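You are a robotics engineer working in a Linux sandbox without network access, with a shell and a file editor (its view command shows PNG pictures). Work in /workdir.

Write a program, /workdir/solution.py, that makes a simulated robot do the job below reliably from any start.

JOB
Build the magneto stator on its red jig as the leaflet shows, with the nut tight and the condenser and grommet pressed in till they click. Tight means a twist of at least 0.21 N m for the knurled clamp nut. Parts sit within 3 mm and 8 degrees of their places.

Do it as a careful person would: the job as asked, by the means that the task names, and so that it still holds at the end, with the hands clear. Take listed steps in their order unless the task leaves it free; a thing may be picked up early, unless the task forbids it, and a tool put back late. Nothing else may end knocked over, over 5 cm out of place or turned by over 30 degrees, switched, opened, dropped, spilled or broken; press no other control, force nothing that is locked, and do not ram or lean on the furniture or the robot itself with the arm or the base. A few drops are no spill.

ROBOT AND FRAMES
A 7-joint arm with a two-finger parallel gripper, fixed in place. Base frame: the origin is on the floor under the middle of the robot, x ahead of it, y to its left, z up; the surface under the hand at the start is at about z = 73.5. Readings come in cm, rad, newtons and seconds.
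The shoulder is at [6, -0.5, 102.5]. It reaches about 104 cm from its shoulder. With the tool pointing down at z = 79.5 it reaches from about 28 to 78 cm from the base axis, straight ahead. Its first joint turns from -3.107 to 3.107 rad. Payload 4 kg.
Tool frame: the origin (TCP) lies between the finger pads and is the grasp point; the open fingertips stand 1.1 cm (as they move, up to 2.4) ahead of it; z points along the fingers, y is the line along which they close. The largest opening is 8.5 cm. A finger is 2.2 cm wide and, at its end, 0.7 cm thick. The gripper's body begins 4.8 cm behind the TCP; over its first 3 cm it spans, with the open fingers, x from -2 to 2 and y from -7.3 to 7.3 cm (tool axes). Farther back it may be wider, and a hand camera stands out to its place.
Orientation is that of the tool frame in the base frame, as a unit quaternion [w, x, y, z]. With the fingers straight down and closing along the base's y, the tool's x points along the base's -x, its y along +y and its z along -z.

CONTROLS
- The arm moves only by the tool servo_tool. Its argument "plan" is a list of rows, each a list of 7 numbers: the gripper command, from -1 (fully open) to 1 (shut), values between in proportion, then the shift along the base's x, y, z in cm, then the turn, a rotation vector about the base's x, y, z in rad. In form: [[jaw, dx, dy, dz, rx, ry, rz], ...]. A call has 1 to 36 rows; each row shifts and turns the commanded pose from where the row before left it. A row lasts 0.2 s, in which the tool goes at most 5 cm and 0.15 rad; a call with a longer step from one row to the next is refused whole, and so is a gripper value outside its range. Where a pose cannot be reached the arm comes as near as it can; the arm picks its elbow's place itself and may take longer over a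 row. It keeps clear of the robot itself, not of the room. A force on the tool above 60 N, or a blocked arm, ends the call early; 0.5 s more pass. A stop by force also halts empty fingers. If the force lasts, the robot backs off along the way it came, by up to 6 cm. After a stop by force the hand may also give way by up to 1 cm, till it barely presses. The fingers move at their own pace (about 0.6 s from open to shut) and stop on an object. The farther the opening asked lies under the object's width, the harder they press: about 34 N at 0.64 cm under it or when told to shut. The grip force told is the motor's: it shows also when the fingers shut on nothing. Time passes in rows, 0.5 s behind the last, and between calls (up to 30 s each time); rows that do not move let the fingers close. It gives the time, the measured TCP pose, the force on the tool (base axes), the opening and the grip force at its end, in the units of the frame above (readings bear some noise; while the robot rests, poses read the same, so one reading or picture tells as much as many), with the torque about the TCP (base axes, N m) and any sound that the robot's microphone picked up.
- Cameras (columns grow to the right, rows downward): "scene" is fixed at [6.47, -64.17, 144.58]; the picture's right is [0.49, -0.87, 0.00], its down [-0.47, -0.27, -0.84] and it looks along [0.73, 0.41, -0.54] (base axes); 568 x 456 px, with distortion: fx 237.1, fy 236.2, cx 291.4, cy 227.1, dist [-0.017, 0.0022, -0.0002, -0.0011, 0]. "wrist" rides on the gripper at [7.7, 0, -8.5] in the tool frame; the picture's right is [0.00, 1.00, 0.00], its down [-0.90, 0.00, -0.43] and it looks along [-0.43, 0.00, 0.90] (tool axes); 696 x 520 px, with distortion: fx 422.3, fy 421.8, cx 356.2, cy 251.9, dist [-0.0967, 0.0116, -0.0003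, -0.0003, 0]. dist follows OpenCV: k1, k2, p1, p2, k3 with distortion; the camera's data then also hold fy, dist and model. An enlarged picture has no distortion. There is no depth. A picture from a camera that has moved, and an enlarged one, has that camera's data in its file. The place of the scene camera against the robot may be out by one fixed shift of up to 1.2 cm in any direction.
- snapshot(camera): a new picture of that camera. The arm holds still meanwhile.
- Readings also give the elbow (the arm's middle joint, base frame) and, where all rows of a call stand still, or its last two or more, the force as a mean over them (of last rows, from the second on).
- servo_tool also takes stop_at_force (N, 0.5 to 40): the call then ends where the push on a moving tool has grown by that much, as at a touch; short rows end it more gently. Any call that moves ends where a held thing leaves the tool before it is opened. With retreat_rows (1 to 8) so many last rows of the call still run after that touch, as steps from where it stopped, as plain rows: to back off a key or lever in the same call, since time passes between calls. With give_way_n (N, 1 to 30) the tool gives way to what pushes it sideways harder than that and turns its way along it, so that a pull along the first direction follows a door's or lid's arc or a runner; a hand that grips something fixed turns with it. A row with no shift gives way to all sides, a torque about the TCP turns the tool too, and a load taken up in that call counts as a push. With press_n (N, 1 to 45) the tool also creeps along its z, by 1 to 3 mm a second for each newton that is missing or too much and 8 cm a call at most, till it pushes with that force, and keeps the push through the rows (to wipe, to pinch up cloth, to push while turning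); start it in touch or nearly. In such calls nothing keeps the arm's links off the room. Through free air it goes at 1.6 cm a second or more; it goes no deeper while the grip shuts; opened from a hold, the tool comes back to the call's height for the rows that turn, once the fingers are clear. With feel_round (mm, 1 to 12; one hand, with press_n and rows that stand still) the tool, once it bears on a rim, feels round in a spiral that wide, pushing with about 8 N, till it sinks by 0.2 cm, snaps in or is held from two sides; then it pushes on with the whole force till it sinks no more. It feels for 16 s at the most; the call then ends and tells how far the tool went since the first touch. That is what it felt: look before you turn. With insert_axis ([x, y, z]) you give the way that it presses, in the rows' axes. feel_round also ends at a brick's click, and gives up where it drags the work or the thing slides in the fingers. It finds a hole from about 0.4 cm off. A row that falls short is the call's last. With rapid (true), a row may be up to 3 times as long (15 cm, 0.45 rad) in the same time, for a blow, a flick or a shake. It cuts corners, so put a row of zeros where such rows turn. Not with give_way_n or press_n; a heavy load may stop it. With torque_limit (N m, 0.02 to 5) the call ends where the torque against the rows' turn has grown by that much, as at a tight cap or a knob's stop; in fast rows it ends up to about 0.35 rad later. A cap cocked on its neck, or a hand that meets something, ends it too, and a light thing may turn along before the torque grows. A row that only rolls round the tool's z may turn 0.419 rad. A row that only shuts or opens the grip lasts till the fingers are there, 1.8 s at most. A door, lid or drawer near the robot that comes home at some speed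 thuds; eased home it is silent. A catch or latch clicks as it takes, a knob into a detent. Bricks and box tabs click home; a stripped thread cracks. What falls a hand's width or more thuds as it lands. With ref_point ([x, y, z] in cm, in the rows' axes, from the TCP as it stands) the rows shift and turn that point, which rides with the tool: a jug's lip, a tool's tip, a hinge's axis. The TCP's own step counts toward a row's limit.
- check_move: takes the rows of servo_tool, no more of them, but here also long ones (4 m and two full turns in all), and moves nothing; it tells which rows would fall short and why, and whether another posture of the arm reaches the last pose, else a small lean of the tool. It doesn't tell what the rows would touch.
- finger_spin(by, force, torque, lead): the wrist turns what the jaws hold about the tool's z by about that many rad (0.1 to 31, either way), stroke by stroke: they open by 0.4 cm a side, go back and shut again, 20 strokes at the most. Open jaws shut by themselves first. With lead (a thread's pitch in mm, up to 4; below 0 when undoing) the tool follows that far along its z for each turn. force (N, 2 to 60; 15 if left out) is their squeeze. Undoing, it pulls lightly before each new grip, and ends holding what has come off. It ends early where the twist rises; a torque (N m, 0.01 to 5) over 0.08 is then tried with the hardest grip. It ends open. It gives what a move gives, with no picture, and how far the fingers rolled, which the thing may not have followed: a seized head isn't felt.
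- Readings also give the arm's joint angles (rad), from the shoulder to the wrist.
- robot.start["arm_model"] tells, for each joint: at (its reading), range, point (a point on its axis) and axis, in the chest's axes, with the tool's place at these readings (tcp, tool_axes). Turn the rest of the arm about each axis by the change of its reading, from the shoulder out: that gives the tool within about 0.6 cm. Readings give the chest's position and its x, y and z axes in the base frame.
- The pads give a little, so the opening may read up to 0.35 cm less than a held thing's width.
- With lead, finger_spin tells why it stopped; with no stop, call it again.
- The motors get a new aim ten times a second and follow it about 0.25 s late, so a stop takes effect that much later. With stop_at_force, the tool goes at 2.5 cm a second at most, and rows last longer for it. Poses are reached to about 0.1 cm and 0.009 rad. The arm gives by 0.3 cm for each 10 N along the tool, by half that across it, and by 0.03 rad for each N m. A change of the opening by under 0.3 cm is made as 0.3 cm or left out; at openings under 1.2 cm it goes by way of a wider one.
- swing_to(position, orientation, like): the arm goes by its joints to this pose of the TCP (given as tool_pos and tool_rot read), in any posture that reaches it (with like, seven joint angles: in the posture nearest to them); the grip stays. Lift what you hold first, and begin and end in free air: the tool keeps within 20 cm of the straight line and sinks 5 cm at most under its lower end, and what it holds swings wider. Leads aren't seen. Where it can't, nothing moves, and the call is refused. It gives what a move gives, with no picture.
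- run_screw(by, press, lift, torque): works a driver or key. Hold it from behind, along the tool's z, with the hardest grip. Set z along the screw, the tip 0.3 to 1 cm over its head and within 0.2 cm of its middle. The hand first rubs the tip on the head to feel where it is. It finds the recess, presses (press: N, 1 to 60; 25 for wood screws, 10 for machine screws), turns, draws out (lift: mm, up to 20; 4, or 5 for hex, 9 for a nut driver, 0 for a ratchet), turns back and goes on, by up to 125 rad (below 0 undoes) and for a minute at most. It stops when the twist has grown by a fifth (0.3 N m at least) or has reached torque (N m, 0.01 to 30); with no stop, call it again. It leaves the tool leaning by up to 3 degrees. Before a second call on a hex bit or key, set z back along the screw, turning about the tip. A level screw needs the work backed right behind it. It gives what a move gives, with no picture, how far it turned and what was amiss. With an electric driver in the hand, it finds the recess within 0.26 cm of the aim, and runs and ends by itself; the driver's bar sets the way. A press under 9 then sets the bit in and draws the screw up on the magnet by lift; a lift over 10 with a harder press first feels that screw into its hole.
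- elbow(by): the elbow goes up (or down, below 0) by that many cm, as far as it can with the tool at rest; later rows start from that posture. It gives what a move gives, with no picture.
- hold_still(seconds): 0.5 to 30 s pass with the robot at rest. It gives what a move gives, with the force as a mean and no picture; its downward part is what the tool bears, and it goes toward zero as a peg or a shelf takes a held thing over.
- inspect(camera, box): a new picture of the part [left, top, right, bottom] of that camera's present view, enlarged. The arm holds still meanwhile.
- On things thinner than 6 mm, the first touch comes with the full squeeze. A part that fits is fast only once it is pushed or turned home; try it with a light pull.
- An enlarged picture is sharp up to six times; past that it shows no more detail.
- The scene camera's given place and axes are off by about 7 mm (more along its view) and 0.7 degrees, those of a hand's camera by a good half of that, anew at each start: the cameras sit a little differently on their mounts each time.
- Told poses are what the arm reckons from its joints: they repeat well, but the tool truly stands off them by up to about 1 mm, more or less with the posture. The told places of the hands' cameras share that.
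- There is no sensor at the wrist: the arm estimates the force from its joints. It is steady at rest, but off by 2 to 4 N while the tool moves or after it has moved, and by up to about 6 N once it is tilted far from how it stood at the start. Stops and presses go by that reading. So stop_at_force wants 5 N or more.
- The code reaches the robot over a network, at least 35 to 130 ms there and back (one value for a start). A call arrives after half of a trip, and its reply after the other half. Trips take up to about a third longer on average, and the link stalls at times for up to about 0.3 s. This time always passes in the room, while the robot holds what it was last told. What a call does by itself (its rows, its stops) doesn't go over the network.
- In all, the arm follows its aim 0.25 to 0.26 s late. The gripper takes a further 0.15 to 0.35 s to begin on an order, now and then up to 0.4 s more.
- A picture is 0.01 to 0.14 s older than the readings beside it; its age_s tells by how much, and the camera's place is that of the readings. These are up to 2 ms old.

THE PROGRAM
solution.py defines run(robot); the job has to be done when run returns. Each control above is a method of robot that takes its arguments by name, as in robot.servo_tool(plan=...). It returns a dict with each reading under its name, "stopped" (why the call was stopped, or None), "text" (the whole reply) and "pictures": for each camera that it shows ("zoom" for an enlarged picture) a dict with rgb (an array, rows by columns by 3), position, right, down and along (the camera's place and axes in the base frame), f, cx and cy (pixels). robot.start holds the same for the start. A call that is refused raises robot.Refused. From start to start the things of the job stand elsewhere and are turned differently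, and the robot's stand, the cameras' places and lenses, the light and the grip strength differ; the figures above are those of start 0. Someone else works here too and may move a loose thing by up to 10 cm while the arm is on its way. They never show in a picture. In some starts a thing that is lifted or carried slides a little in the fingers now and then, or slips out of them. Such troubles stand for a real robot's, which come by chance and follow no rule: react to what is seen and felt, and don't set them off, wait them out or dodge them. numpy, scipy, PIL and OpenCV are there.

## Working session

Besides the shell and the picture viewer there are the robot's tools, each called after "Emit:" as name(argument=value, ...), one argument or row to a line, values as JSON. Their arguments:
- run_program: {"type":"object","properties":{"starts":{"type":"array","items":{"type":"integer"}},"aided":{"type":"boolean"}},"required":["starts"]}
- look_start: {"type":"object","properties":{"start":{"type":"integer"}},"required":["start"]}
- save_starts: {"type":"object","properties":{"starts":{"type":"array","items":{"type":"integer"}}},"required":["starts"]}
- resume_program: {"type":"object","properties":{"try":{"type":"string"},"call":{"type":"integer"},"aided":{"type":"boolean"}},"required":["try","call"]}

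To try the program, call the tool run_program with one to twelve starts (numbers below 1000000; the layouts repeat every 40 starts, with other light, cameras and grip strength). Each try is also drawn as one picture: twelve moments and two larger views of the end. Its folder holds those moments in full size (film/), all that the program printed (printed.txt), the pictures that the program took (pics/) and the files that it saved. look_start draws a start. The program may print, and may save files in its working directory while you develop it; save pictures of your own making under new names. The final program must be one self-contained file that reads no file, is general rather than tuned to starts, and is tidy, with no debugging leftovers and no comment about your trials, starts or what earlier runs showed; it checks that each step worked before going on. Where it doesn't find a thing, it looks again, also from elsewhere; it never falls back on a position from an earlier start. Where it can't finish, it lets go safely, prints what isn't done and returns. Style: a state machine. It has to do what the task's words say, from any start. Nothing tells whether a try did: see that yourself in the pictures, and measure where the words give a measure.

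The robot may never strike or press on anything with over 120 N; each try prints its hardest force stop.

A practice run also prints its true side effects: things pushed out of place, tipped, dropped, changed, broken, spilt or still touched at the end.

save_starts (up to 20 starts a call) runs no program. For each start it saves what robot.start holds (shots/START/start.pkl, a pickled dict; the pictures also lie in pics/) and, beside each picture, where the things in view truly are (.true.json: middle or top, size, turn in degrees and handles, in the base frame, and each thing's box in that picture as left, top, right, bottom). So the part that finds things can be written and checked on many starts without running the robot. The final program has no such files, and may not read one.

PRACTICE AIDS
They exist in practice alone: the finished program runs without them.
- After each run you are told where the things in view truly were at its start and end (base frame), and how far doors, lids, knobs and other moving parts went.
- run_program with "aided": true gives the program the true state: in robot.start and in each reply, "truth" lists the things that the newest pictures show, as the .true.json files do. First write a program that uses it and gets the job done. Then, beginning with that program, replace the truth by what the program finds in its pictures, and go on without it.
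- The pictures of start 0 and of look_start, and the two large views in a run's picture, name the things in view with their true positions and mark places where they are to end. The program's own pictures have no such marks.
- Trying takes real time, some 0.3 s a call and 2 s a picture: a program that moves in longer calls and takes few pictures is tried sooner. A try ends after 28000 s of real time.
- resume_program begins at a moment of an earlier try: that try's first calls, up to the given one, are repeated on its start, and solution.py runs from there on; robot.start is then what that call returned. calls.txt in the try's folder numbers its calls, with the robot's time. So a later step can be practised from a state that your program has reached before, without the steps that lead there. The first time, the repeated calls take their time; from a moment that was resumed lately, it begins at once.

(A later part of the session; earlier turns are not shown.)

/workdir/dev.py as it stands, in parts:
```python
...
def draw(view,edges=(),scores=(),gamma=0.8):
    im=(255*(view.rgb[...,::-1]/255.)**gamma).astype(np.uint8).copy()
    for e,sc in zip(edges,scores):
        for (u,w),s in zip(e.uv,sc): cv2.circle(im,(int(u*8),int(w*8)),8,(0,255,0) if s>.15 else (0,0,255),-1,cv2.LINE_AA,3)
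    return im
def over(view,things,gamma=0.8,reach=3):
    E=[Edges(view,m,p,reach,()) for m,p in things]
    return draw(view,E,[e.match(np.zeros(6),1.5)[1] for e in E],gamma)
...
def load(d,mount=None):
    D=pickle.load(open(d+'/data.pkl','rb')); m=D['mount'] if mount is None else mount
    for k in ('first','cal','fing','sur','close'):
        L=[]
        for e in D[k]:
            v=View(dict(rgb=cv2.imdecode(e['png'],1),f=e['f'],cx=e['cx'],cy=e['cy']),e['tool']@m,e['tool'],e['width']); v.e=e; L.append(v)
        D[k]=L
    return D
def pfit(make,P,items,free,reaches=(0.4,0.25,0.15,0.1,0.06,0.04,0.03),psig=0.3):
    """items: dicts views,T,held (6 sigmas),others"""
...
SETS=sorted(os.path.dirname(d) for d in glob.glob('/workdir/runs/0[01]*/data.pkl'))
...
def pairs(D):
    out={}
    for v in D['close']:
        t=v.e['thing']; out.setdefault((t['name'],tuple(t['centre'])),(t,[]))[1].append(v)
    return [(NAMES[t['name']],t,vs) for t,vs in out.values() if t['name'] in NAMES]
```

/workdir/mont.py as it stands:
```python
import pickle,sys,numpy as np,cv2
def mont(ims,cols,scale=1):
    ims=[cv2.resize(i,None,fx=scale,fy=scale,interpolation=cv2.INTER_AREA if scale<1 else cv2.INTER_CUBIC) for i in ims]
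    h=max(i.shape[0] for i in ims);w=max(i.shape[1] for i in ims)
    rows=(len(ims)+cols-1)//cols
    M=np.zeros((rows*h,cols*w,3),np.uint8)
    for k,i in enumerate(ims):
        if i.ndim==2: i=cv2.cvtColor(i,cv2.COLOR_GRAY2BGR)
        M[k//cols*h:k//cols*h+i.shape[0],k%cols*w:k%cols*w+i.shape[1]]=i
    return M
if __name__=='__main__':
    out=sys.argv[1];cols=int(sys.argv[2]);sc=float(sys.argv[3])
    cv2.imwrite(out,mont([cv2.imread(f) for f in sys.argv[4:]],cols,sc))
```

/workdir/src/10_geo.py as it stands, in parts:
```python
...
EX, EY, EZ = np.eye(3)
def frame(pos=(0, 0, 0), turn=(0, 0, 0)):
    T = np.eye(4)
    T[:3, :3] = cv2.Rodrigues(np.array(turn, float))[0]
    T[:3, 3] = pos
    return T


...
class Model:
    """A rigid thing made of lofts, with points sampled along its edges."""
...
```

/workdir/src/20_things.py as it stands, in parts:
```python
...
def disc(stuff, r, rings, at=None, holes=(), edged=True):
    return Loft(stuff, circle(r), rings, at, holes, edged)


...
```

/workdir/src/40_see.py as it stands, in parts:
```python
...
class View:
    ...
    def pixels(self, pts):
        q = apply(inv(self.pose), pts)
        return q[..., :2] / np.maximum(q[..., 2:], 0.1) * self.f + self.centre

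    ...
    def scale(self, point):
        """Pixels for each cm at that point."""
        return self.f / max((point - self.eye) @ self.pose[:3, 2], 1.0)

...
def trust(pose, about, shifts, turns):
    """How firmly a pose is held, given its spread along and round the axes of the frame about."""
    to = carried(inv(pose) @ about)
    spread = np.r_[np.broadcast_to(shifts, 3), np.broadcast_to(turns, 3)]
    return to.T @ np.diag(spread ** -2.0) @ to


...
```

```bash
cd /workdir && cat probes/noise.py probes/debug.py mk.sh lg.sh fm.py
```

```text
import pickle
def run(robot):
    arm=Arm(robot); rng=np.random.default_rng(0); R=[]
    arm.move(upright((58,0,92),1.0))
    cmd=np.zeros(3); p0=arm.pose[:3,3].copy()
    def do(tag,rows,**k):
        nonlocal cmd
        r=robot.servo_tool(plan=[[-1,*map(float,d),0,0,0] for d in rows],**k); cmd=cmd+np.sum(rows,0); arm.read(r)
        R.append((tag,cmd.copy(),arm.pose[:3,3]-p0,arm.joints,arm.force,arm.pose,np.sum(rows,0)))
    for rep in range(8):
        d=rng.normal(size=3)*(3,3,1)-cmd
        do('big',[d/4]*4)
        do('zero',[np.zeros(3)]); do('zero',[np.zeros(3)])
        for s in (0.03,0.06,0.1,0.2):
            do('s%.2f'%s,[unit(rng.normal(size=3))*s])
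        do('down',[-EZ*0.1]*8); do('down',[-EZ*0.1]*4);do('down',[-EZ*0.1]*4); do('down',[-EZ*0.1]*4,stop_at_force=7)
        do('zero',[np.zeros(3)]*5)
        for k in range(3):
            e=cmd-(arm.pose[:3,3]-p0); do('down2',[-EZ*0.05]*4)
    pickle.dump(R,open('noise.pkl','wb'))


# ======== development harness (not part of the final program)
import os, time, re, pickle, traceback
np.set_printoptions(suppress=True, precision=2, linewidth=200)
_START = int(re.findall(r'start(\d+)', os.getcwd())[-1]) if re.findall(r'start(\d+)', os.getcwd()) else -1
_LOG = open('log.txt', 'w', buffering=1)
_T = dict(t=0.0, n=0, pic=0, calls=0, t0=time.time(), job=None)
def log(*a): print('%6.1f' % _T['t'], *a, file=_LOG)
def _jig(p):
    j = _T['job']
    return apply(inv(j.bench.jig.pose), p) if j and j.bench else np.asarray(p)
class _Robot:
    def __init__(s, r): s.r, s.start, s.Refused = r, r.start, r.Refused
    def __getattr__(s, name):
        def call(**k):
            _T['calls'] += 1
            r = getattr(s.r, name)(**k)
            if name in ('inspect', 'snapshot'): return r
            _T['t'] = r.get('time_s', _T['t'])
            o = {a: (np.round(b, 2) if a == 'insert_axis' else b) for a, b in k.items() if a != 'plan'}
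            tx = r['text']
            extra = ' | '.join(l for l in tx.split('\n') if l.strip() and not re.match(r'(time_s|tool_pos|tool_rot|contact_force|moment|grip_width|finger_force|joint angles|elbow|chest)', l))
            if 'tool_pos' in r:
                log('    #%d %s %d' % (_T['calls'], name[:6], len(k.get('plan', []))), o or '', _jig(r['tool_pos']), 'F', np.round(r['contact_force'], 0), 'w', r['grip_width'], 'e%.0f' % r['elbow'][2], 'q7 %.1f' % r['joint angles'][6], extra[:420])
            return r
        return call
_fit0 = Fit.__init__
def _fit(self, views, model, pose, reach, others=(), held=None):
    import sys
    who = sys._getframe(1).f_code.co_name
    _fit0(self, views, model, pose, reach, others, held)
    if who in ('polish', 'calibrate', '<listcomp>', 'find_leaflet', 'lay_flat', '<genexpr>'): return
    _T['n'] += 1
    a, b = apply(pose, model.middle), apply(self.pose, model.middle)
    R = views[0].tool[:3, :3] if who == 'refit_grip' else np.eye(3)
    log('   fit%d %s sup %.2f seen %.0f' % (_T['n'], who, self.support, self.seen), 'shift', (b - a) @ R, 'turn', np.degrees(turn_of(self.pose @ inv(pose)) @ R).round(1))
    ims = []
    for v, e, sc in zip(views, self.edges, self.scores):
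        im = (255 * (v.rgb[..., ::-1] / 255.) ** 0.8).astype(np.uint8).copy()
        for (u, w), s in zip(e.uv, sc): cv2.circle(im, (int(u * 8), int(w * 8)), 9, (0, 255, 0) if s > .15 else (0, 0, 255), -1, cv2.LINE_AA, 3)
        cv2.putText(im, '%d %s' % (_T['n'], who), (5, 25), 0, 0.9, (0, 255, 255), 2); ims.append(cv2.resize(im, (696, 520)))
    os.makedirs('fit', exist_ok=True); cv2.imwrite('fit/%03d.jpg' % _T['n'], np.hstack(ims[:2]))
Fit.__init__ = _fit
def _desc(p): return '%s %s t%.0f s%.0f/%.2f' % (p.kind.name, _jig(p.middle).round(1), np.degrees(np.arccos(np.clip(p.pose[2, 2], -1, 1))), getattr(p, 'score', 0), getattr(p, 'support', 0))
_study0 = Bench.study
def _study(self, views, point, radius, *a, **k):
    r = _study0(self, views, point, radius, *a, **k)
    if r or len(views) > 1: log('   study', '; '.join(_desc(p) for p in r))
    return r
Bench.study = _study
_pick0 = Planner.pick
def _pick(self, part, seat, *a, **k):
    r = _pick0(self, part, seat, *a, **k)
    if r and 'least' not in k:
        g = r[0]; pin = [q for q in part.kind.pinches if q[1] == g.width][0]; o = apply(inv(g.at), pin[0][:3, 3]); T = part.pose @ g.at
        log('   plan w%.2f tilt%.0f cam%s u%.2f d%.2f play%.2f' % (g.width, np.degrees(tilt_of(T)), 'hi' if T[2, 0] > 0 else 'lo', o[0], tip(g.width) - o[2], r[1]))
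    return r
Planner.pick = _pick
def _wrap(name):
    f = getattr(Job, name)
    def g(self):
        log(name.upper(), self.seat.kind.name if self.seat else '', getattr(self, 'trouble', '') if name == 'recover' else '', '(real %.0f cpu %.0f)' % (time.time() - _T['t0'], time.process_time()) if name == 'next_seat' else '')
        r = f(self)
        return r
    g.__name__ = name
    setattr(Job, name, g)
for _n, _f in list(vars(Job).items()):
    if callable(_f) and _f.__code__.co_argcount == 1 and _n not in ('run', 'held', 'check_hold', 'holds'): _wrap(_n)
_SKIP = {}
_ns = Job.next_seat
def _next(self):
    if not hasattr(self, 'cut'):
        self.cut = True
        self.bench.seats = [s for k, s in enumerate(self.bench.seats) if k not in _SKIP.get(_START, ())]
    return _ns(self)
Job.next_seat = _next
def run(robot):
    job = _T['job'] = Job(_Robot(robot))
    try:
        job.run()
    except Exception as e:
        log(traceback.format_exc()); print(repr(e)[:150])
    print('filled', sum(s.filled for s in job.bench.seats) if job.bench else 0, 'sim %.0f real %.0f cpu %.0f' % (_T['t'], time.time() - _T['t0'], time.process_time()))
#!/bin/bash
cd /workdir; cat src/*.py probes/debug.py > solution.py; [ -n "$1" ] && echo "$1" >> solution.py; python3 -m pyflakes solution.py 2>/dev/null; python3 -c "import ast;ast.parse(open('solution.py').read())"
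#!/bin/bash
# lg.sh run from to [grep -v pattern]
sed -E 's/ ?\|? ?joints allow a turn[^]]*\]//; s/mean force: [^]]*\]//; s/; the commanded pose now lies.*got//; s/the force on the tool changed by as much as was asked/FORCE/; s/\{.stop_at_force.: ([0-9]+)\}/sf\1/; s/servo_ //; s/  +/ /g' /workdir/runs/$1/log.txt | awk -v a=${2:-0} -v b=${3:-99999} '$1+0>=a && $1+0<=b'
import sys,cv2,numpy as np
from mont import mont
# fm.py cols scale run:n,n,n run:n ...   (n = fit number; only first view unless n ends with +)
ims=[]
for a in sys.argv[3:]:
    r,ns=a.split(':')
    for n in ns.split(','):
        if n[0]=='p':
            import glob; im=cv2.imread(sorted(glob.glob(f'runs/{r}/pics/{int(n[1:]):03d}_*.png'))[-1]); ims.append(cv2.resize(im,(696,520))); continue
        im=cv2.imread(f'runs/{r}/fit/{int(n.rstrip("+")):03d}.jpg'); ims.append(im[:,:696])
        if n.endswith('+') and im.shape[1]>696: ims.append(im[:,696:])
cv2.imwrite('v/a.png',mont(ims,int(sys.argv[1]),float(sys.argv[2])))
```

```bash
cd /workdir && cat dev.py; ls runs runs/012_start1 runs/011_start0 | head -80
```

```text
import glob,json,os,sys,pickle
_g=globals()
for _f in sorted(glob.glob('/workdir/src/*.py')):
    exec(compile(open(_f).read(),_f,'exec'),_g)
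from mont import mont
def loadpic(f):
    d=json.load(open(f[:-4]+'.json')); d['rgb']=cv2.imread(f)[...,::-1].copy(); return d
np.set_printoptions(suppress=True,precision=3,linewidth=160)
def draw(view,edges=(),scores=(),gamma=0.8):
    im=(255*(view.rgb[...,::-1]/255.)**gamma).astype(np.uint8).copy()
    for e,sc in zip(edges,scores):
        for (u,w),s in zip(e.uv,sc): cv2.circle(im,(int(u*8),int(w*8)),8,(0,255,0) if s>.15 else (0,0,255),-1,cv2.LINE_AA,3)
    return im
def over(view,things,gamma=0.8,reach=3):
    E=[Edges(view,m,p,reach,()) for m,p in things]
    return draw(view,E,[e.match(np.zeros(6),1.5)[1] for e in E],gamma)
def truth(s):
    th={}
    for c in ('scene','wrist'):
        for t in json.load(open(f'/workdir/shots/{s%40}/pics/000_{c}.true.json'))['things']: th[(t['name'],tuple(t['centre']))]=t
    return list(th.values())
def load(d,mount=None):
    D=pickle.load(open(d+'/data.pkl','rb')); m=D['mount'] if mount is None else mount
    for k in ('first','cal','fing','sur','close'):
        L=[]
        for e in D[k]:
            v=View(dict(rgb=cv2.imdecode(e['png'],1),f=e['f'],cx=e['cx'],cy=e['cy']),e['tool']@m,e['tool'],e['width']); v.e=e; L.append(v)
        D[k]=L
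    return D
def pfit(make,P,items,free,reaches=(0.4,0.25,0.15,0.1,0.06,0.04,0.03),psig=0.3):
    """items: dicts views,T,held (6 sigmas),others"""
    P0=dict(P)
    for reach in reaches:
        M=make(P); dM=[]
        for k in free:
            for e in (1e-5,-1e-5):
                M2=make({**P,k:P[k]+e})
                if len(M2.pts)==len(M.pts): break
            dM.append((M2.pts-M.pts)/e)
        nf=len(free); n=nf+6*len(items); S=[]
        H0=np.diag(np.r_[[psig]*nf,np.concatenate([it['held'] for it in items])]**-2.0)
        for j,it in enumerate(items):
            for v in it['views']:
                px=max(3,reach*v.scale(apply(it['T'],M.middle)*0+v.ground(v.size/2,it['T'][2,3])))
                E=Edges(v,M,it['T'],px,[*v.fingers(),*it.get('others',())])
                if not len(E.uv): continue
                E.jacobian=np.c_[np.array([(E.jacobian[:,:3]*d[E.idx]).sum(1) for d in dM]).T.reshape(len(E.uv),nf),E.jacobian]
                ch=np.zeros((nf+6,n)); ch[:nf,:nf]=np.eye(nf); ch[nf:,nf+6*j:nf+6*j+6]=np.eye(6); S.append((E,px,ch))
        home=np.zeros(n); home[:nf]=[(P0[k]-P[k])/psig**2 for k in free]
        x=best_step(S,H0,home,False)
        for j,k in enumerate(free): P[k]+=x[j]
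        for j,it in enumerate(items): it['T']=stepped(it['T'],x[nf+6*j:nf+6*j+6])
    sc=np.concatenate([E.match(ch@x,1.5)[1] for E,_,ch in S])
    print('support',(sc>.15).mean().round(2),{k:round(float(P[k]),3) for k in free})
    return P
SETS=sorted(os.path.dirname(d) for d in glob.glob('/workdir/runs/0[01]*/data.pkl'))
NAMES={'stator back plate':'plate','six pole core':'core','thick clamp washer':'washer','knurled clamp nut':'nut','copper lighting coil':'copper coil','green charge coil':'green coil','blue battery coil':'blue coil','white locking peg':'peg','yellow terminal block':'terminal block','black pulse pickup':'pickup','black cable grommet':'grommet','silver condenser':'condenser'}
def pairs(D):
    out={}
    for v in D['close']:
        t=v.e['thing']; out.setdefault((t['name'],tuple(t['centre'])),(t,[]))[1].append(v)
    return [(NAMES[t['name']],t,vs) for t,vs in out.values() if t['name'] in NAMES]
runs:
002_start1
004_start0
005_start0
006_start0
007_start0
008_start0
009_start1
009_start33
009_start5
010_start42
010_start44
010_start52
010_start54
010_start56
010_start58
010_start61
010_start67
010_start70
010_start75
010_start78
010_start79
011_start0
011_start1
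011_start5
012_start1

runs/011_start0:
calls.txt
film
film.png
fit
log.txt
pics
printed.txt
solution.py

runs/012_start1:
calls.txt
film
film.png
noise.pkl
pics
printed.txt
solution.py
```

```bash
cd /workdir && python3 -c "
import pickle,numpy as np
np.set_printoptions(suppress=True,precision=3,linewidth=160)
R=pickle.load(open('runs/012_start1/noise.pkl','rb'))
for r in R[:48]: print(r[0].ljust(6),r[6],'err',r[2]-r[1],'F',r[4].round(1))
import collections
D=collections.defaultdict(list)
for r in R: D[r[0]].append(r[2]-r[1])
for k,v in D.items(): print(k,np.mean(v,0),np.std(v,0))
"
```

```text
big    [ 0.377 -0.396  0.64 ] err [-0.037 -0.064  0.03 ] F [-0.5  0.1  0.6]
zero   [0. 0. 0.] err [-0.027 -0.074  0.04 ] F [-0.5  0.1  0.3]
zero   [0. 0. 0.] err [-0.027 -0.064  0.04 ] F [-0.5  0.1  0.4]
s0.03  [ 0.005 -0.025  0.017] err [-0.032 -0.049  0.033] F [-0.5  0.2  0.2]
s0.06  [ 0.044  0.032 -0.024] err [-0.076 -0.071  0.047] F [-0.6  0.   0.5]
s0.10  [-0.09  -0.044  0.003] err [ 0.013 -0.027  0.044] F [-0.6 -0.1  0.4]
s0.20  [-0.176 -0.017 -0.094] err [-0.111 -0.111  0.098] F [ 0.6 -1.2 -0.2]
down   [ 0.   0.  -0.8] err [-0.051 -0.041  0.078] F [ 0.8  0.5 -1.1]
down   [ 0.   0.  -0.4] err [-0.031 -0.061  0.028] F [0.7 0.9 1.5]
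down   [ 0.   0.  -0.4] err [-0.041 -0.061  0.058] F [ 1.4 -0.5  0.7]
down   [ 0.   0.  -0.4] err [-0.031 -0.041  0.028] F [0.4 0.1 0.6]
zero   [0. 0. 0.] err [-0.031 -0.041  0.058] F [0.6 0.2 0.5]
down2  [ 0.   0.  -0.2] err [-0.041 -0.041  0.028] F [-0.7  0.7  0.9]
down2  [ 0.   0.  -0.2] err [-0.031 -0.051  0.008] F [ 1.1 -0.4 -0.3]
down2  [ 0.   0.  -0.2] err [-0.051 -0.071  0.108] F [0.9 0.6 0.2]
big    [-2.358 -1.184  1.742] err [-0.033 -0.117  0.096] F [ 0.8  0.7 -0.1]
zero   [0. 0. 0.] err [-0.053 -0.107  0.096] F [ 0.7  0.4 -0.2]
zero   [0. 0. 0.] err [-0.053 -0.107  0.096] F [ 0.8  0.5 -0.1]
s0.03  [ 0.011  0.028 -0.003] err [-0.064 -0.135  0.1  ] F [ 0.9  0.4 -0.2]
s0.06  [ 0.053 -0.026  0.014] err [-0.117 -0.109  0.086] F [ 0.9  0.5 -0.2]
s0.10  [ 0.077  0.008 -0.063] err [-0.034 -0.117  0.04 ] F [ 0.5 -0.2 -0.3]
s0.20  [-0.175 -0.087  0.042] err [-0.119 -0.16   0.108] F [-0.1  1.2 -0.6]
down   [ 0.   0.  -0.8] err [-0.079 -0.13   0.108] F [ 1.3 -0.5  0.3]
down   [ 0.   0.  -0.4] err [-0.039 -0.15   0.048] F [ 1.  -1.7  0. ]
down   [ 0.   0.  -0.4] err [-0.069 -0.14   0.078] F [ 0.5 -1.1  0.7]
down   [ 0.   0.  -0.4] err [-0.059 -0.14   0.108] F [ 0.7  0.2 -1.6]
zero   [0. 0. 0.] err [-0.069 -0.11   0.118] F [ 0.9  0.1 -1.6]
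down2  [ 0.   0.  -0.2] err [-0.079 -0.08   0.078] F [0.7 0.6 0.1]
down2  [ 0.   0.  -0.2] err [-0.079 -0.09   0.078] F [ 1.4 -0.6  0.5]
down2  [ 0.   0.  -0.2] err [-0.099 -0.1    0.078] F [ 0.2 -0.7  0.5]
big    [-0.797  1.082  2.768] err [-0.091 -0.152  0.139] F [-0.1 -0.8 -0.8]
zero   [0. 0. 0.] err [-0.081 -0.162  0.099] F [-0.1 -1.1 -0.9]
zero   [0. 0. 0.] err [-0.081 -0.162  0.099] F [ 0.2 -1.  -0.8]
s0.03  [0.024 0.009 0.016] err [-0.105 -0.172  0.094] F [-0.1 -0.9 -0.9]
s0.06  [-0.038 -0.008  0.046] err [-0.067 -0.164  0.038] F [ 0.  -1.1 -1.1]
s0.10  [ 0.06  -0.051  0.061] err [-0.037 -0.093  0.127] F [ 1.9 -0.9 -0.4]
s0.20  [0.171 0.099 0.034] err [-0.098 -0.082  0.073] F [ 0.  -1.4  0.6]
down   [ 0.   0.  -0.8] err [-0.078 -0.102  0.103] F [ 0.5 -1.2 -0.3]
down   [ 0.   0.  -0.4] err [-0.068 -0.132  0.093] F [ 0.5 -0.5 -0.3]
down   [ 0.   0.  -0.4] err [-0.078 -0.122  0.103] F [ 1.  -1.4  0.3]
down   [ 0.   0.  -0.4] err [-0.048 -0.132  0.063] F [ 0.8 -0.3  1.8]
zero   [0. 0. 0.] err [-0.048 -0.132  0.083] F [ 0.9 -0.5  1.7]
down2  [ 0.   0.  -0.2] err [-0.048 -0.142  0.053] F [ 2.2  0.2 -0.1]
down2  [ 0.   0.  -0.2] err [-0.058 -0.152  0.053] F [ 1.2 -0.8 -1. ]
down2  [ 0.   0.  -0.2] err [-0.088 -0.142  0.073] F [ 0.7  0.  -0.1]
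big    [1.87  4.952 4.563] err [-0.098 -0.104  0.1  ] F [ 1.   0.7 -1.2]
zero   [0. 0. 0.] err [-0.118 -0.074  0.06 ] F [ 0.6  0.2 -0.1]
zero   [0. 0. 0.] err [-0.108 -0.074  0.07 ] F [ 0.3  0.  -0.4]
big [-0.067 -0.09   0.088] [0.028 0.035 0.032]
zero [-0.064 -0.09   0.074] [0.03  0.034 0.027]
s0.03 [-0.066 -0.1    0.066] [0.037 0.04  0.028]
s0.06 [-0.068 -0.096  0.063] [0.031 0.042 0.026]
s0.10 [-0.048 -0.092  0.084] [0.037 0.027 0.037]
s0.20 [-0.095 -0.093  0.072] [0.02  0.031 0.023]
down [-0.062 -0.093  0.075] [0.026 0.033 0.036]
down2 [-0.061 -0.098  0.078] [0.023 0.034 0.034]
```

```bash
cd /workdir && cat > n1.py <<'E'
from dev import *
ims=[]
for d in SETS[:8]:
    D=load(d)
    for name,t,vs in pairs(D):
        if name=='nut':
            print(d,t['centre'],t.get('size'))
            for v in vs[:1]:
                c=np.array(t['centre']); uv=v.pixels(c); r=int(2.3*v.scale(c))
                im=draw(v)[max(int(uv[1])-r,0):int(uv[1])+r,max(int(uv[0])-r,0):int(uv[0])+r]
                ims.append(cv2.resize(im,(400,400),interpolation=cv2.INTER_CUBIC))
cv2.imwrite('v/a.png',mont(ims,4,1))
E
python3 n1.py; cat mont.py; ./lg.sh 011_start0 | grep -n -A60 'NEXT_SEAT washer' | cut -c1-220 | head -70
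```

```text
/workdir/runs/009_start1 [47.7, 10.2, 75.2] [3.0, 3.0, 1.4]
/workdir/runs/009_start33 [38.7, -29.3, 74.2] [3.0, 3.0, 1.4]
import pickle,sys,numpy as np,cv2
def mont(ims,cols,scale=1):
    ims=[cv2.resize(i,None,fx=scale,fy=scale,interpolation=cv2.INTER_AREA if scale<1 else cv2.INTER_CUBIC) for i in ims]
    h=max(i.shape[0] for i in ims);w=max(i.shape[1] for i in ims)
    rows=(len(ims)+cols-1)//cols
    M=np.zeros((rows*h,cols*w,3),np.uint8)
    for k,i in enumerate(ims):
        if i.ndim==2: i=cv2.cvtColor(i,cv2.COLOR_GRAY2BGR)
        M[k//cols*h:k//cols*h+i.shape[0],k%cols*w:k%cols*w+i.shape[1]]=i
    return M
if __name__=='__main__':
    out=sys.argv[1];cols=int(sys.argv[2]);sc=float(sys.argv[3])
    cv2.imwrite(out,mont([cv2.imread(f) for f in sys.argv[4:]],cols,sc))
152: 180.9 NEXT_SEAT washer (real 223 cpu 29)
153- 180.9 CHOOSE nut 
154- 180.9 LOCATE nut 
155- 183.1 #123 7 [-9.18 -1.01 10.53] F [1. 0. 2.] w 8.52 e135 q7 0.3
156- 185.8 #125 10 [-7.58 -6.15 10.55] F [-1. 1. 2.] w 8.52 e136 q7 -0.5
157- 185.8 study nut [-12.6 -4.4 -3.2] t23 s24/0.72
158- 185.8 PICK nut 
159- 185.8 RECOVER nut no room to grip 
160- 190.7 #127 3 [-7.62 -6.14 14.6 ] F [ 0. -0. 0.] w 8.52 e137 q7 -0.5
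161- 190.7 CHOOSE nut 
162- 190.7 LOCATE nut 
163- 193.6 #128 11 [-10.93 -9.42 9.97] F [ 0. -1. 1.] w 8.52 e138 q7 -1.3
164- 196.4 #130 11 [-16.17 -8.35 10.05] F [1. 0. 1.] w 8.52 e140 q7 -2.2
165- 196.4 study nut [-12.8 -4.5 -2.8] t33 s22/0.52
166- 196.4 PICK nut 
167- 196.4 plan w2.96 tilt8 camlo u-0.30 d0.10 play0.55
168- 200.0 #132 6 [-13.58 -4.38 2.62] F [-1. 1. 2.] w 4.08 e138 q7 -2.3
169- 200.0 fit32 pick sup 0.43 seen 15 shift [ 0. -0. 0.] turn [-0. 0. 1.4]
170- 200.0 LOCATE nut 
171- 201.9 #134 6 [-16.37 -8.39 10.49] F [2. 1. 0.] w 8.48 e141 q7 -2.2
172- 204.8 #136 11 [-11.07 -9.6 10.42] F [-2. 1. 1.] w 8.48 e138 q7 -1.3
173- 204.8 study nut [-12.7 -4.6 -2.9] t26 s23/0.57
174- 204.8 PICK nut 
175- 204.8 plan w2.96 tilt8 camlo u0.60 d0.40 play0.55
176- 209.4 #138 14 [-13.15 -3.91 2.34] F [-0. -0. 3.] w 4.11 e134 q7 -0.6
177- 209.4 fit33 pick sup 0.34 seen 15 shift [ 0.12 0.14 -0. ] turn [0.1 0.2 2.2]
178- 209.4 LOCATE nut 
179- 211.3 #140 6 [-7.37 -5.71 10.33] F [-0. 1. 2.] w 8.52 e136 q7 -0.5
180- 215.0 #142 15 [-5.81 -1.25 9.71] F [1. 0. 2.] w 8.52 e131 q7 0.7
181- 215.0 study nut [-12.6 -4.4 -3.2] t23 s26/0.80
182- 215.0 PICK nut 
183- 215.0 RECOVER nut no room to grip 
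184- 219.6 #144 3 [-5.75 -1.23 13.77] F [1. 0. 0.] w 8.52 e133 q7 0.8
185- 219.6 CHOOSE nut 
186- 219.6 LOCATE nut 
187- 222.5 #145 11 [-12.9 -4.26 12.54] F [ 0. -0. 2.] w 8.52 e138 q7 -0.1
188- 225.6 #147 12 [-17.4 1.94 9.38] F [ 1. -1. 3.] w 8.52 e136 q7 0.6
189- 225.6 study nut [-12.5 -4.4 -3.1] t24 s27/0.77
190- 225.6 PICK nut 
191- 225.6 plan w2.96 tilt6 camlo u0.60 d0.40 play0.55
192- 229.9 #149 15 [-12.86 -4.37 2.25] F [ 0. -0. 2.] w 4.05 e133 q7 -0.4
193- 229.9 fit34 pick sup 0.51 seen 15 shift [-0.09 -0.01 0.01] turn [ 0. 0.3 -1.7]
194- 230.8 #151 1 [-13. -4.38 1.25] F [0. 1. 2.] w 4.05 e132 q7 -0.4
195- 233.1 #152 9 sf7 [-13.07 -4.4 -0.98] F [1. 0. 1.] w 4.05 e131 q7 -0.4
196- 233.9 #153 1 [-12.92 -4.32 -0.98] F [0. 0. 1.] w 4.05 e131 q7 -0.4
197- 235.0 #154 1 [-12.92 -4.33 -0.97] F [0. 0. 1.] w 2.99 e131 q7 -0.4 
198- 236.4 #155 4 [-12.93 -4.33 2.09] F [ 0. 0. -1.] w 2.99 e133 q7 -0.4
199- 236.4 CARRY nut 
200- 236.4 SET_DOWN nut 
201- 240.3 #156 15 [-5.83 17.52 1.78] F [-1. -1. -2.] w 2.99 e125 q7 -1.2
202- 240.3 fit35 refit_grip sup 0.62 seen 12 shift [-0.02 0. 0.03] turn [ 1.5 -3.8 -0.1]
203- 241.3 #158 2 [-5.65 17.57 0.52] F [0. 1. 0.] w 2.99 e125 q7 -1.2
204- 244.5 #159 13 sf5 [-5.74 17.57 -0.35] F [-0. 0. 3.] w 2.99 e124 q7 -1.2
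205- 245.6 #160 1 [-5.77 17.56 -0.49] F [ 0. -0. 1.] w 3.93 e124 q7 -1.2 
206- 246.8 #161 3 [-5.73 17.54 3.58] F [ 1. 0. -1.] w 3.93 e127 q7 -1.3
207- 246.8 LOCATE nut 
208- 249.8 #162 12 [-0.93 16.31 10.69] F [1. 1. 1.] w 8.52 e130 q7 -0.9
209- 252.7 #164 11 [-4.81 12.9 10.72] F [2. 1. 1.] w 8.52 e135 q7 -1.8
210- 252.7 study nut [-5.9 17.8 -2.2] t0 s26/0.84
211- 252.7 PICK nut 
212- 252.7 plan w2.96 tilt0 camhi u0.00 d0.50 play0.55
```

View /workdir/v/a.png

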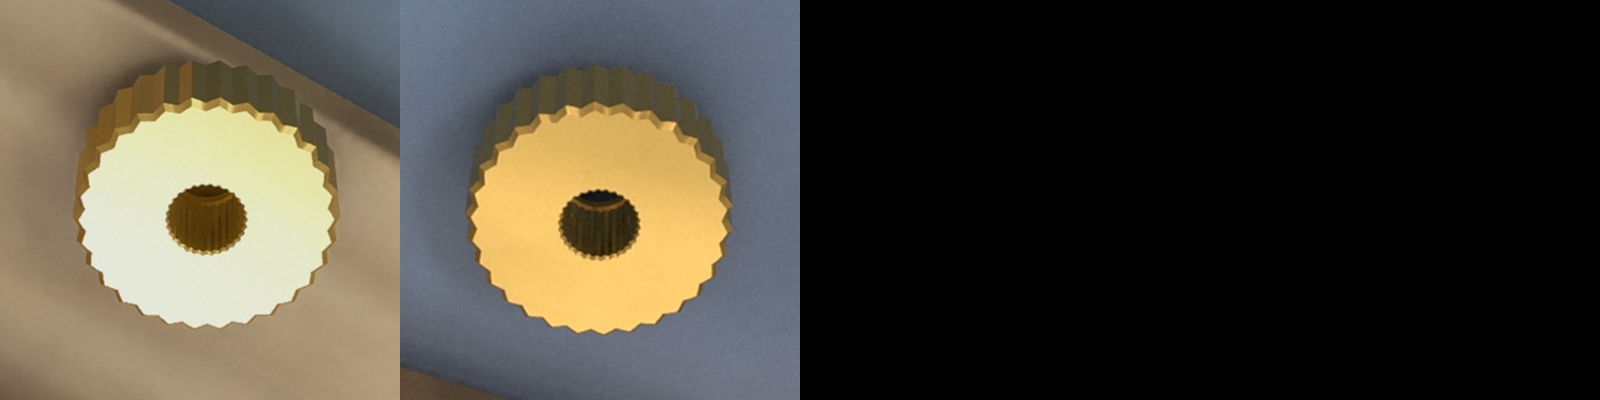

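```bash
cd /workdir && cat > n1.py <<'E'
from dev import *
ims=[]
for d in SETS:
    D=load(d)
    print(d[-8:],[n for n,t,vs in pairs(D)])
E
python3 n1.py; python3 fm.py 4 0.55 011_start0:32,34,35,36,37,38,39,40; ./lg.sh 011_start0 252 999 | cut -c1-200 | head -50
```

```text
9_start1 ['copper coil', 'peg', 'blue coil', 'copper coil', 'terminal block', 'peg', 'copper coil', 'peg', 'peg', 'nut', 'peg', 'peg', 'core', 'washer', 'plate', 'pickup', 'copper coil', 'green coil']
_start33 ['peg', 'grommet', 'peg', 'copper coil', 'blue coil', 'peg', 'terminal block', 'peg', 'green coil', 'copper coil', 'peg', 'nut', 'core', 'washer', 'plate', 'peg', 'pickup', 'condenser', 'copper coil', 'copper coil']
9_start5 ['copper coil', 'green coil', 'peg', 'core', 'peg', 'plate', 'washer', 'copper coil', 'pickup', 'peg', 'copper coil', 'copper coil', 'peg', 'peg', 'blue coil', 'peg']
_start44 ['blue coil', 'copper coil', 'copper coil', 'green coil', 'copper coil', 'peg', 'peg', 'core', 'washer', 'plate', 'peg', 'peg', 'pickup', 'copper coil', 'peg', 'peg']
_start52 ['peg', 'blue coil', 'peg', 'peg', 'copper coil', 'green coil', 'peg', 'peg', 'copper coil', 'copper coil', 'terminal block', 'pickup', 'copper coil', 'peg', 'plate', 'washer', 'core']
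_start54 ['blue coil', 'green coil', 'peg', 'copper coil', 'peg', 'core', 'washer', 'plate', 'peg', 'copper coil', 'pickup', 'peg', 'peg', 'copper coil', 'copper coil', 'peg']
_start56 ['copper coil', 'peg', 'peg', 'copper coil', 'peg', 'core', 'washer', 'plate', 'pickup', 'green coil', 'copper coil', 'peg', 'copper coil', 'peg', 'blue coil', 'peg']
_start58 ['copper coil', 'peg', 'blue coil', 'copper coil', 'peg', 'peg', 'green coil', 'peg', 'core', 'washer', 'plate', 'pickup', 'copper coil', 'peg', 'peg', 'copper coil']
_start61 ['copper coil', 'copper coil', 'blue coil', 'copper coil', 'peg', 'peg', 'peg', 'peg', 'pickup', 'copper coil', 'green coil', 'peg', 'peg', 'core', 'washer', 'plate']
_start67 ['peg', 'copper coil', 'peg', 'peg', 'copper coil', 'green coil', 'core', 'washer', 'plate', 'pickup', 'peg', 'copper coil', 'peg', 'blue coil', 'copper coil', 'peg']
_start70 ['peg', 'peg', 'peg', 'peg', 'green coil', 'core', 'washer', 'plate', 'pickup', 'copper coil', 'peg', 'copper coil', 'peg', 'copper coil', 'blue coil', 'copper coil']
_start75 ['blue coil', 'peg', 'copper coil', 'peg', 'peg', 'peg', 'copper coil', 'green coil', 'core', 'washer', 'plate', 'copper coil', 'peg', 'pickup', 'peg', 'copper coil']
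_start78 ['copper coil', 'copper coil', 'peg', 'peg', 'peg', 'green coil', 'copper coil', 'core', 'washer', 'plate', 'pickup', 'copper coil', 'peg', 'peg', 'peg', 'blue coil']
_start79 ['copper coil', 'green coil', 'copper coil', 'peg', 'copper coil', 'peg', 'blue coil', 'copper coil', 'peg', 'peg', 'peg', 'peg', 'core', 'washer', 'plate', 'pickup']
 252.7 #164 11 [-4.81 12.9 10.72] F [2. 1. 1.] w 8.52 e135 q7 -1.8
 252.7 study nut [-5.9 17.8 -2.2] t0 s26/0.84
 252.7 PICK nut 
 252.7 plan w2.96 tilt0 camhi u0.00 d0.50 play0.55
 255.6 #166 6 [-5.98 17.79 2.92] F [ 0. -0. 2.] w 4.08 e131 q7 -1.8
 255.6 fit36 pick sup 0.46 seen 17 shift [-0.01 0.04 -0.01] turn [-0.2 -0.1 1.2]
 255.6 LOCATE nut 
 257.5 #168 6 [-4.79 12.44 11.11] F [1. 1. 2.] w 8.48 e135 q7 -1.8
 261.2 #170 15 [-0.64 18.97 11.05] F [0. 0. 1.] w 8.48 e129 q7 -0.5
 261.2 study nut [-6. 17.9 -2.6] t2 s32/0.86
 261.2 PICK nut 
 261.2 plan w2.96 tilt2 camhi u0.00 d0.10 play0.55
 263.8 #172 6 [-6.03 17.94 2.83] F [1. 2. 3.] w 4.08 e130 q7 -0.7
 263.8 fit37 pick sup 0.58 seen 17 shift [-0.07 0. 0. ] turn [ 0.1 -0.1 0. ]
 264.6 #174 1 [-6.11 17.94 2.05] F [-0. 1. 2.] w 4.08 e130 q7 -0.7
 267.0 #175 9 sf7 [-6.1 17.91 -0.36] F [-0. 1. 3.] w 4.08 e129 q7 -0.7
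 267.7 #176 1 [-6.09 17.96 -0.24] F [-1. 1. 2.] w 4.08 e129 q7 -0.7
 268.9 #177 1 [-6.07 17.92 -0.15] F [-0. -0. 2.] w 2.99 e129 q7 -0.7 
 270.3 #178 4 [-6.1 17.95 2.82] F [1. 0. 0.] w 2.99 e130 q7 -0.7
 270.3 CARRY nut 
 272.8 #179 9 [-0.01 -0.09 9.77] F [0. 1. 1.] w 2.99 e132 q7 -0.6
 272.8 ALIGN nut 
 272.8 fit38 refit_grip sup 0.67 seen 15 shift [ 0.09 0.02 -0.03] turn [-0.4 0.4 -1.1]
 272.8 fit39 refit_carrier sup 0.95 seen 58 shift [0.01 0.03 0.04] turn [-0.1 -0.1 -0.1]
 273.6 #181 1 [0.06 0.07 9.75] F [0. 1. 0.] w 2.99 e132 q7 -0.6
 275.0 #182 4 sf7 [-0.09 -0.04 8.65] F [0. 1. 3.] w 2.99 e131 q7 -0.6
 275.0 fit40 refit_grip sup 0.73 seen 15 shift [ 0.02 0. -0.02] turn [-0.2 0.3 -0.5]
 275.0 fit41 refit_carrier sup 0.94 seen 55 shift [-0.02 0. 0.01] turn [-0. -0. 0.]
 275.9 #184 1 sf7 [-0.17 0.08 8.66] F [-0. 1. 2.] w 2.99 e131 q7 -0.6
 275.9 INSERT nut 
 279.0 #185 24 sf7 [-0.05 0.01 7.45] F [ 2. -2. 2.] w 2.99 e131 q7 -0.6 | stopped in row 13: FORCE
 279.0 TIGHTEN nut 
 342.1 #186 finger 0 {'by': 31, 'force': 20, 'torque': 0.35, 'lead': 1.25} [ 0.1 -0.03 7.29] F [0. 0. 1.] w 4.44 e129 q7 -2.9 | fingers rolled: 15.533 | strokes: 6
 414.3 #187 finger 0 {'by': 31, 'force': 20, 'torque': 0.35, 'lead': 1.25} [ 0.06 -0.03 7.22] F [-0. 0. 1.] w 4.44 e129 q7 -2.9 | fingers rolled: 15.708 | strokes: 6
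 465.4 #188 finger 0 {'by': 31, 'force': 20, 'torque': 0.35, 'lead': 1.25} [-0.01 -0.03 7.21] F [0. 0. 2.] w 4.49 e132 q7 -0.7 | fingers rolled: 6.824 | strokes: 5 | stopped: the twist at the wrist ro
 466.4 #189 1 [-0.01 -0.03 7.21] F [0. 0. 2.] w 3.96 e132 q7 -0.7 
 467.6 #190 3 [-0.03 -0.05 12.22] F [ 1. 0. -1.] w 3.96 e134 q7 -0.8
 467.6 CHECK nut 
 469.4 #191 6 [ 3.96 -2.98 16.95] F [0. 2. 2.] w 8.52 e132 q7 -0.6
 472.1 #193 10 [ 4.57 1.91 16.89] F [ 0. -1. 1.] w 8.52 e131 q7 0.3
 472.1 fit42 refit_carrier sup 0.95 seen 174 shift [ 0.01 -0.01 -0.06] turn [ 0.1 0.1 -0. ]
 472.1 fit43 check sup 0.87 seen 30 shift [-0.04 -0.03 -0.06] turn [-0.8 0.5 -1.7]
 472.1 NEXT_SEAT nut (real 679 cpu 44)
 472.1 FINISH 
 473.4 #195 3 [ 4.62 1.94 21.91] F [0. 0. 1.] w 8.52 e132 q7 0.3
```

View /workdir/v/a.png

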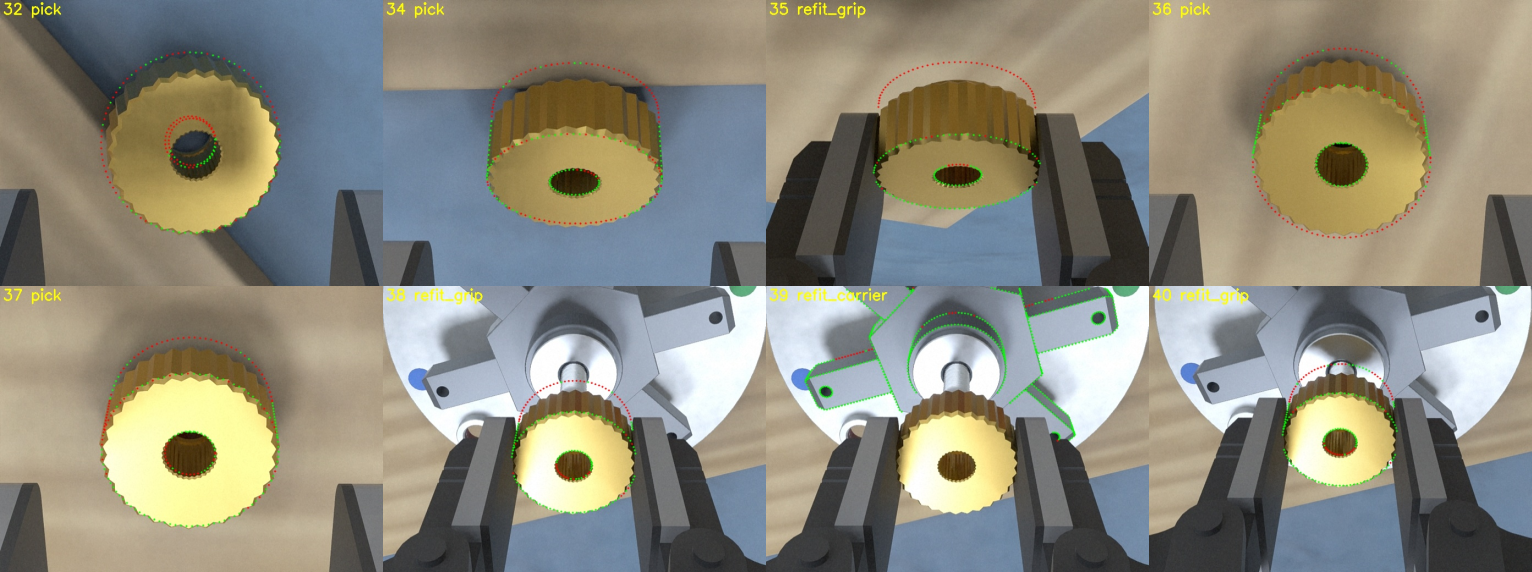

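```bash
cd /workdir && cat > n1.py <<'E'
from dev import *
def nut(P):
    return Model([disc('brass',P['r'],[(P['z0'],0.0),P['z1']-P['c'],(P['z1'],P['c'])],holes=[disc(None,P['h'],[P['z0'],P['z1']])]),disc('brass',P['b'],[0,P['z0']])],0.06)
ims=[];items=[]
P=dict(r=1.46,z0=0.4,z1=1.4,c=0.06,h=0.43,b=1.2)
for d in SETS[:2]:
    D=load(d)
    for name,t,vs in pairs(D):
        if name=='nut':
            T=frame(np.array(t['centre'])-(0,0,0.7+0.11))
            T=Fit(vs,nut(P),T,0.5,held=trust(T,T,0.3,0.005)).pose
            items.append(dict(views=vs,T=T,held=[.3,.3,.3,.004,.004,.001]))
P=pfit(nut,P,items,['r','z0','h'],reaches=(0.15,0.1,0.08,0.06))
for it in items:
    print(it['T'][:3,3])
    for v in it['views']:
        c=it['T'][:3,3]+EZ*.7; uv=v.pixels(c); r=int(2.1*v.scale(c))
        im=over(v,[(nut(P),it['T'])])[max(int(uv[1])-r,0):int(uv[1])+r,max(int(uv[0])-r,0):int(uv[0])+r]
        ims.append(cv2.resize(im,(400,400),interpolation=cv2.INTER_CUBIC))
import glob
fs=sorted(glob.glob('runs/011_start0/pics/*.png')); print(len(fs),fs[60:64])
cv2.imwrite('v/a.png',mont(ims,4,1))
E
python3 n1.py; grep -n 'inspect' runs/011_start0/calls.txt | awk -F: '{print NR": "$0}' | grep -E ':(15[0-9]|16[0-9])' | head; ls v | head -50
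```

```text
support 0.88 {'r': 1.463, 'z0': 0.374, 'h': 0.432}
[47.613 10.25  74.336]
[ 38.64  -29.306  73.41 ]
71 ['runs/011_start0/pics/184_zoom.png', 'runs/011_start0/pics/191_zoom.png', 'runs/011_start0/pics/193_zoom.png', 'runs/011_start0/pics/195_zoom.png']
58: 150:150 230.0 s inspect
59: 157:157 240.3 s inspect
60: 163:163 249.9 s inspect
61: 165:165 252.8 s inspect
62: 167:167 255.7 s inspect
63: 169:169 257.6 s inspect
a.png
b.png
c.png
d.png
```

View /workdir/v/a.png

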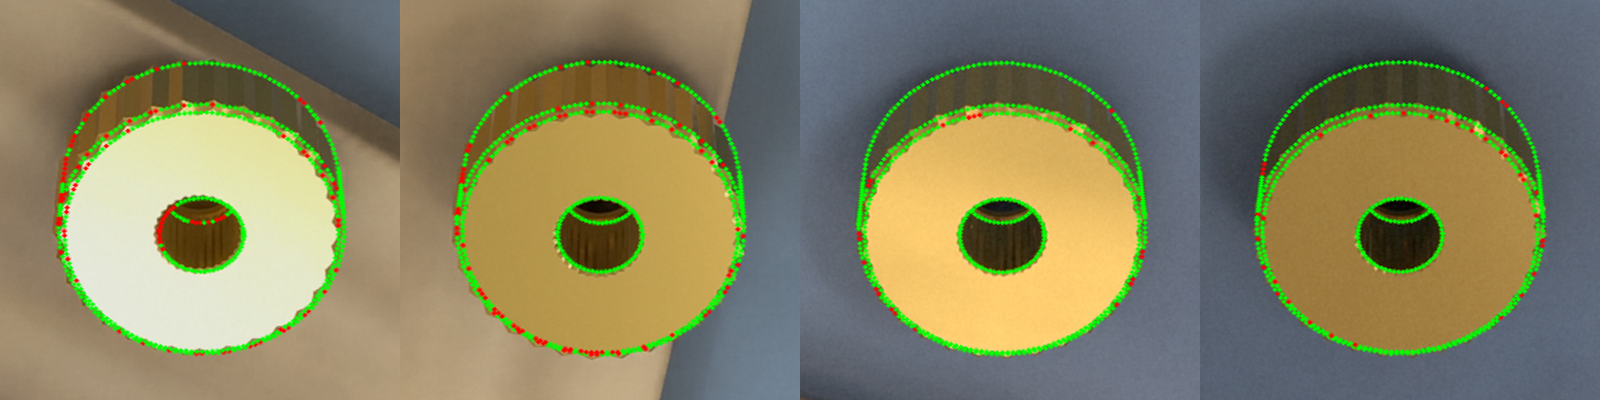

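```bash
cd /workdir && cat p1.py; cat c7.py | head -40; python3 - <<'E'
import json,glob,collections
C=collections.defaultdict(collections.Counter)
for s in range(40):
    th={}
    for c in ('scene','wrist'):
        for t in json.load(open(f'shots/{s}/pics/000_{c}.true.json'))['things']: th[(t['name'],tuple(t['centre']))]=t
    for t in th.values(): C[t['name']][(t['centre'][2],t['size'][2] if 'size' in t else None)]+=1
for k,v in C.items(): print(k,sorted(v.items()))
E
```

```text
from dev import *
import time
KN={k.name:k for k in KINDS}
class FR: start=pickle.load(open('shots/0/start.pkl','rb'))
def scene(si):
    S=pickle.load(open(f'scene{si}.pkl','rb')); B=Bench.__new__(Bench); B.jig=Part(Kind('jig',JIG,[],[]),S['jig']); B.seats=leaflet_steps(B.jig); B.lumps=[]; B.leaflet=S['leaflet']
    B.loose=[Part(KN[n],T) for n,T in S['loose']]; return B
if __name__=='__main__':
  for si in map(int,sys.argv[1:]):
    B=scene(si); arm=Arm(FR); T0=time.time()
    for seat in B.seats:
        c=[p for p in B.loose if p.kind is seat.kind]
        if not c: print(si,'no',seat.kind.name); continue
        p=c[0]; log=f'{si} {seat.kind.name:14s} {apply(inv(B.jig.pose),p.middle).round()} t{np.degrees(np.arccos(np.clip(p.pose[2,2],-1,1))):.0f}'
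        for n in range(4):
            t0=time.time(); P=Planner(arm,B,p); r=P.pick(p,seat); t1=time.time()
            if not r: log+=' NOPLAN'; break
            g,play=r; T=p.pose@g.at; pin=[q for q in p.kind.pinches if q[1]==g.width][0]; o=apply(inv(g.at),pin[0][:3,3])
            log+=f' | w{g.width} tilt{np.degrees(tilt_of(T)):.0f} u{o[0]:.1f} d{tip(g.width)-o[2]:.1f} p{play} ({t1-t0:.1f}s)'
            B.loose.remove(p); P=Planner(arm,B); s=P.seat_pose(seat,g)
            if s is not None: log+=f' SEAT {np.degrees(tilt_of(s@g.at)):.0f}'; break
            r=P.rest_pose(g,seat)
            if r is None: log+=' NOREST'; break
            log+=f' rest {np.degrees(tilt_of(r[0]@g.at)):.0f} drop{r[1]:.1f} ({time.time()-t1:.1f}s)'; p=Part(p.kind,moved(r[0],-EZ*r[1])); B.loose.append(p)
        seat.filled=True; print(log)
    print('time',time.time()-T0)
from dev import *
import time,collections
out=[]
for si in map(int,sys.argv[1:]):
    D=load(SETS[si]); t0=time.time(); B=Bench(D['jig'],D['cal']); B.find_leaflet(D['first'][-1:]+[D['sur'][k] for k in (2,3,8,9)]); t1=time.time()
    for v in D['sur']: B.study([v],v.e['p'],12.5,False)
    C=collections.Counter(p.kind.name for p in B.loose); W=collections.Counter(s.kind.name for s in B.seats)
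    print(si,'t %.1f %.1f'%(t1-t0,time.time()-t1),'extra',dict(C-W),'missing',dict(W-C),'lumps',[(p.kind.name,round(float(p.score),1),round(float(p.support),2),apply(inv(D['jig']),p.middle).round().tolist()) for p in B.lumps])
    for name,t,vs in pairs(D):
        p=min(B.loose,key=lambda p:norm(p.middle-t['centre'])); e=norm(p.middle-t['centre'])
        if e>.5 or not p.kind.name.endswith(name): print('   ',name,apply(inv(D['jig']),t['centre']).round(1),t['tilt'],'->',p.kind.name,round(e,2),round(p.score,1),round(p.support,2))
    for k in (C-W):
        print('    extra',k,[(apply(inv(D['jig']),p.middle).round().tolist(),round(float(p.score),1),round(float(p.support),2)) for p in sorted(B.loose,key=lambda p:p.score) if p.kind.name==k][:3])
    pickle.dump(dict(jig=D['jig'],leaflet=B.leaflet,loose=[(p.kind.name,p.pose) for p in B.loose]),open(f'scene{si}.pkl','wb'))
stator back plate [((75.1, 1.2), 40)]
six pole core [((74.5, 2.0), 1), ((75.0, 2.0), 4), ((75.1, 2.0), 7), ((75.2, 2.0), 2), ((75.3, 2.0), 4), ((75.4, 2.0), 2), ((75.5, 2.0), 20)]
thick clamp washer [((75.5, 0.4), 40)]
green charge coil [((74.3, 2.2), 3), ((74.6, 2.2), 14), ((75.6, 2.2), 23)]
white locking peg [((74.1, 2.2), 3), ((74.6, 2.2), 63), ((75.1, 2.2), 1), ((75.6, 2.2), 142), ((76.0, 2.2), 1)]
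copper lighting coil [((74.3, 2.2), 18), ((74.6, 2.2), 39), ((74.9, 2.2), 5), ((75.1, 2.2), 2), ((75.6, 2.2), 96)]
blue battery coil [((74.3, 2.2), 3), ((74.6, 2.2), 12), ((75.0, 2.2), 1), ((75.6, 2.2), 24)]
black pulse pickup [((74.1, 1.5), 2), ((74.8, 1.5), 1), ((74.9, 1.5), 1), ((75.3, 1.5), 36)]
yellow terminal block [((74.7, 1.9), 1), ((75.4, 1.9), 15)]
knurled clamp nut [((74.2, 1.4), 1), ((75.2, 1.4), 8)]
silver condenser [((74.3, 3.0), 1), ((75.3, 3.0), 3)]
black cable grommet [((75.3, 1.6), 1)]
```

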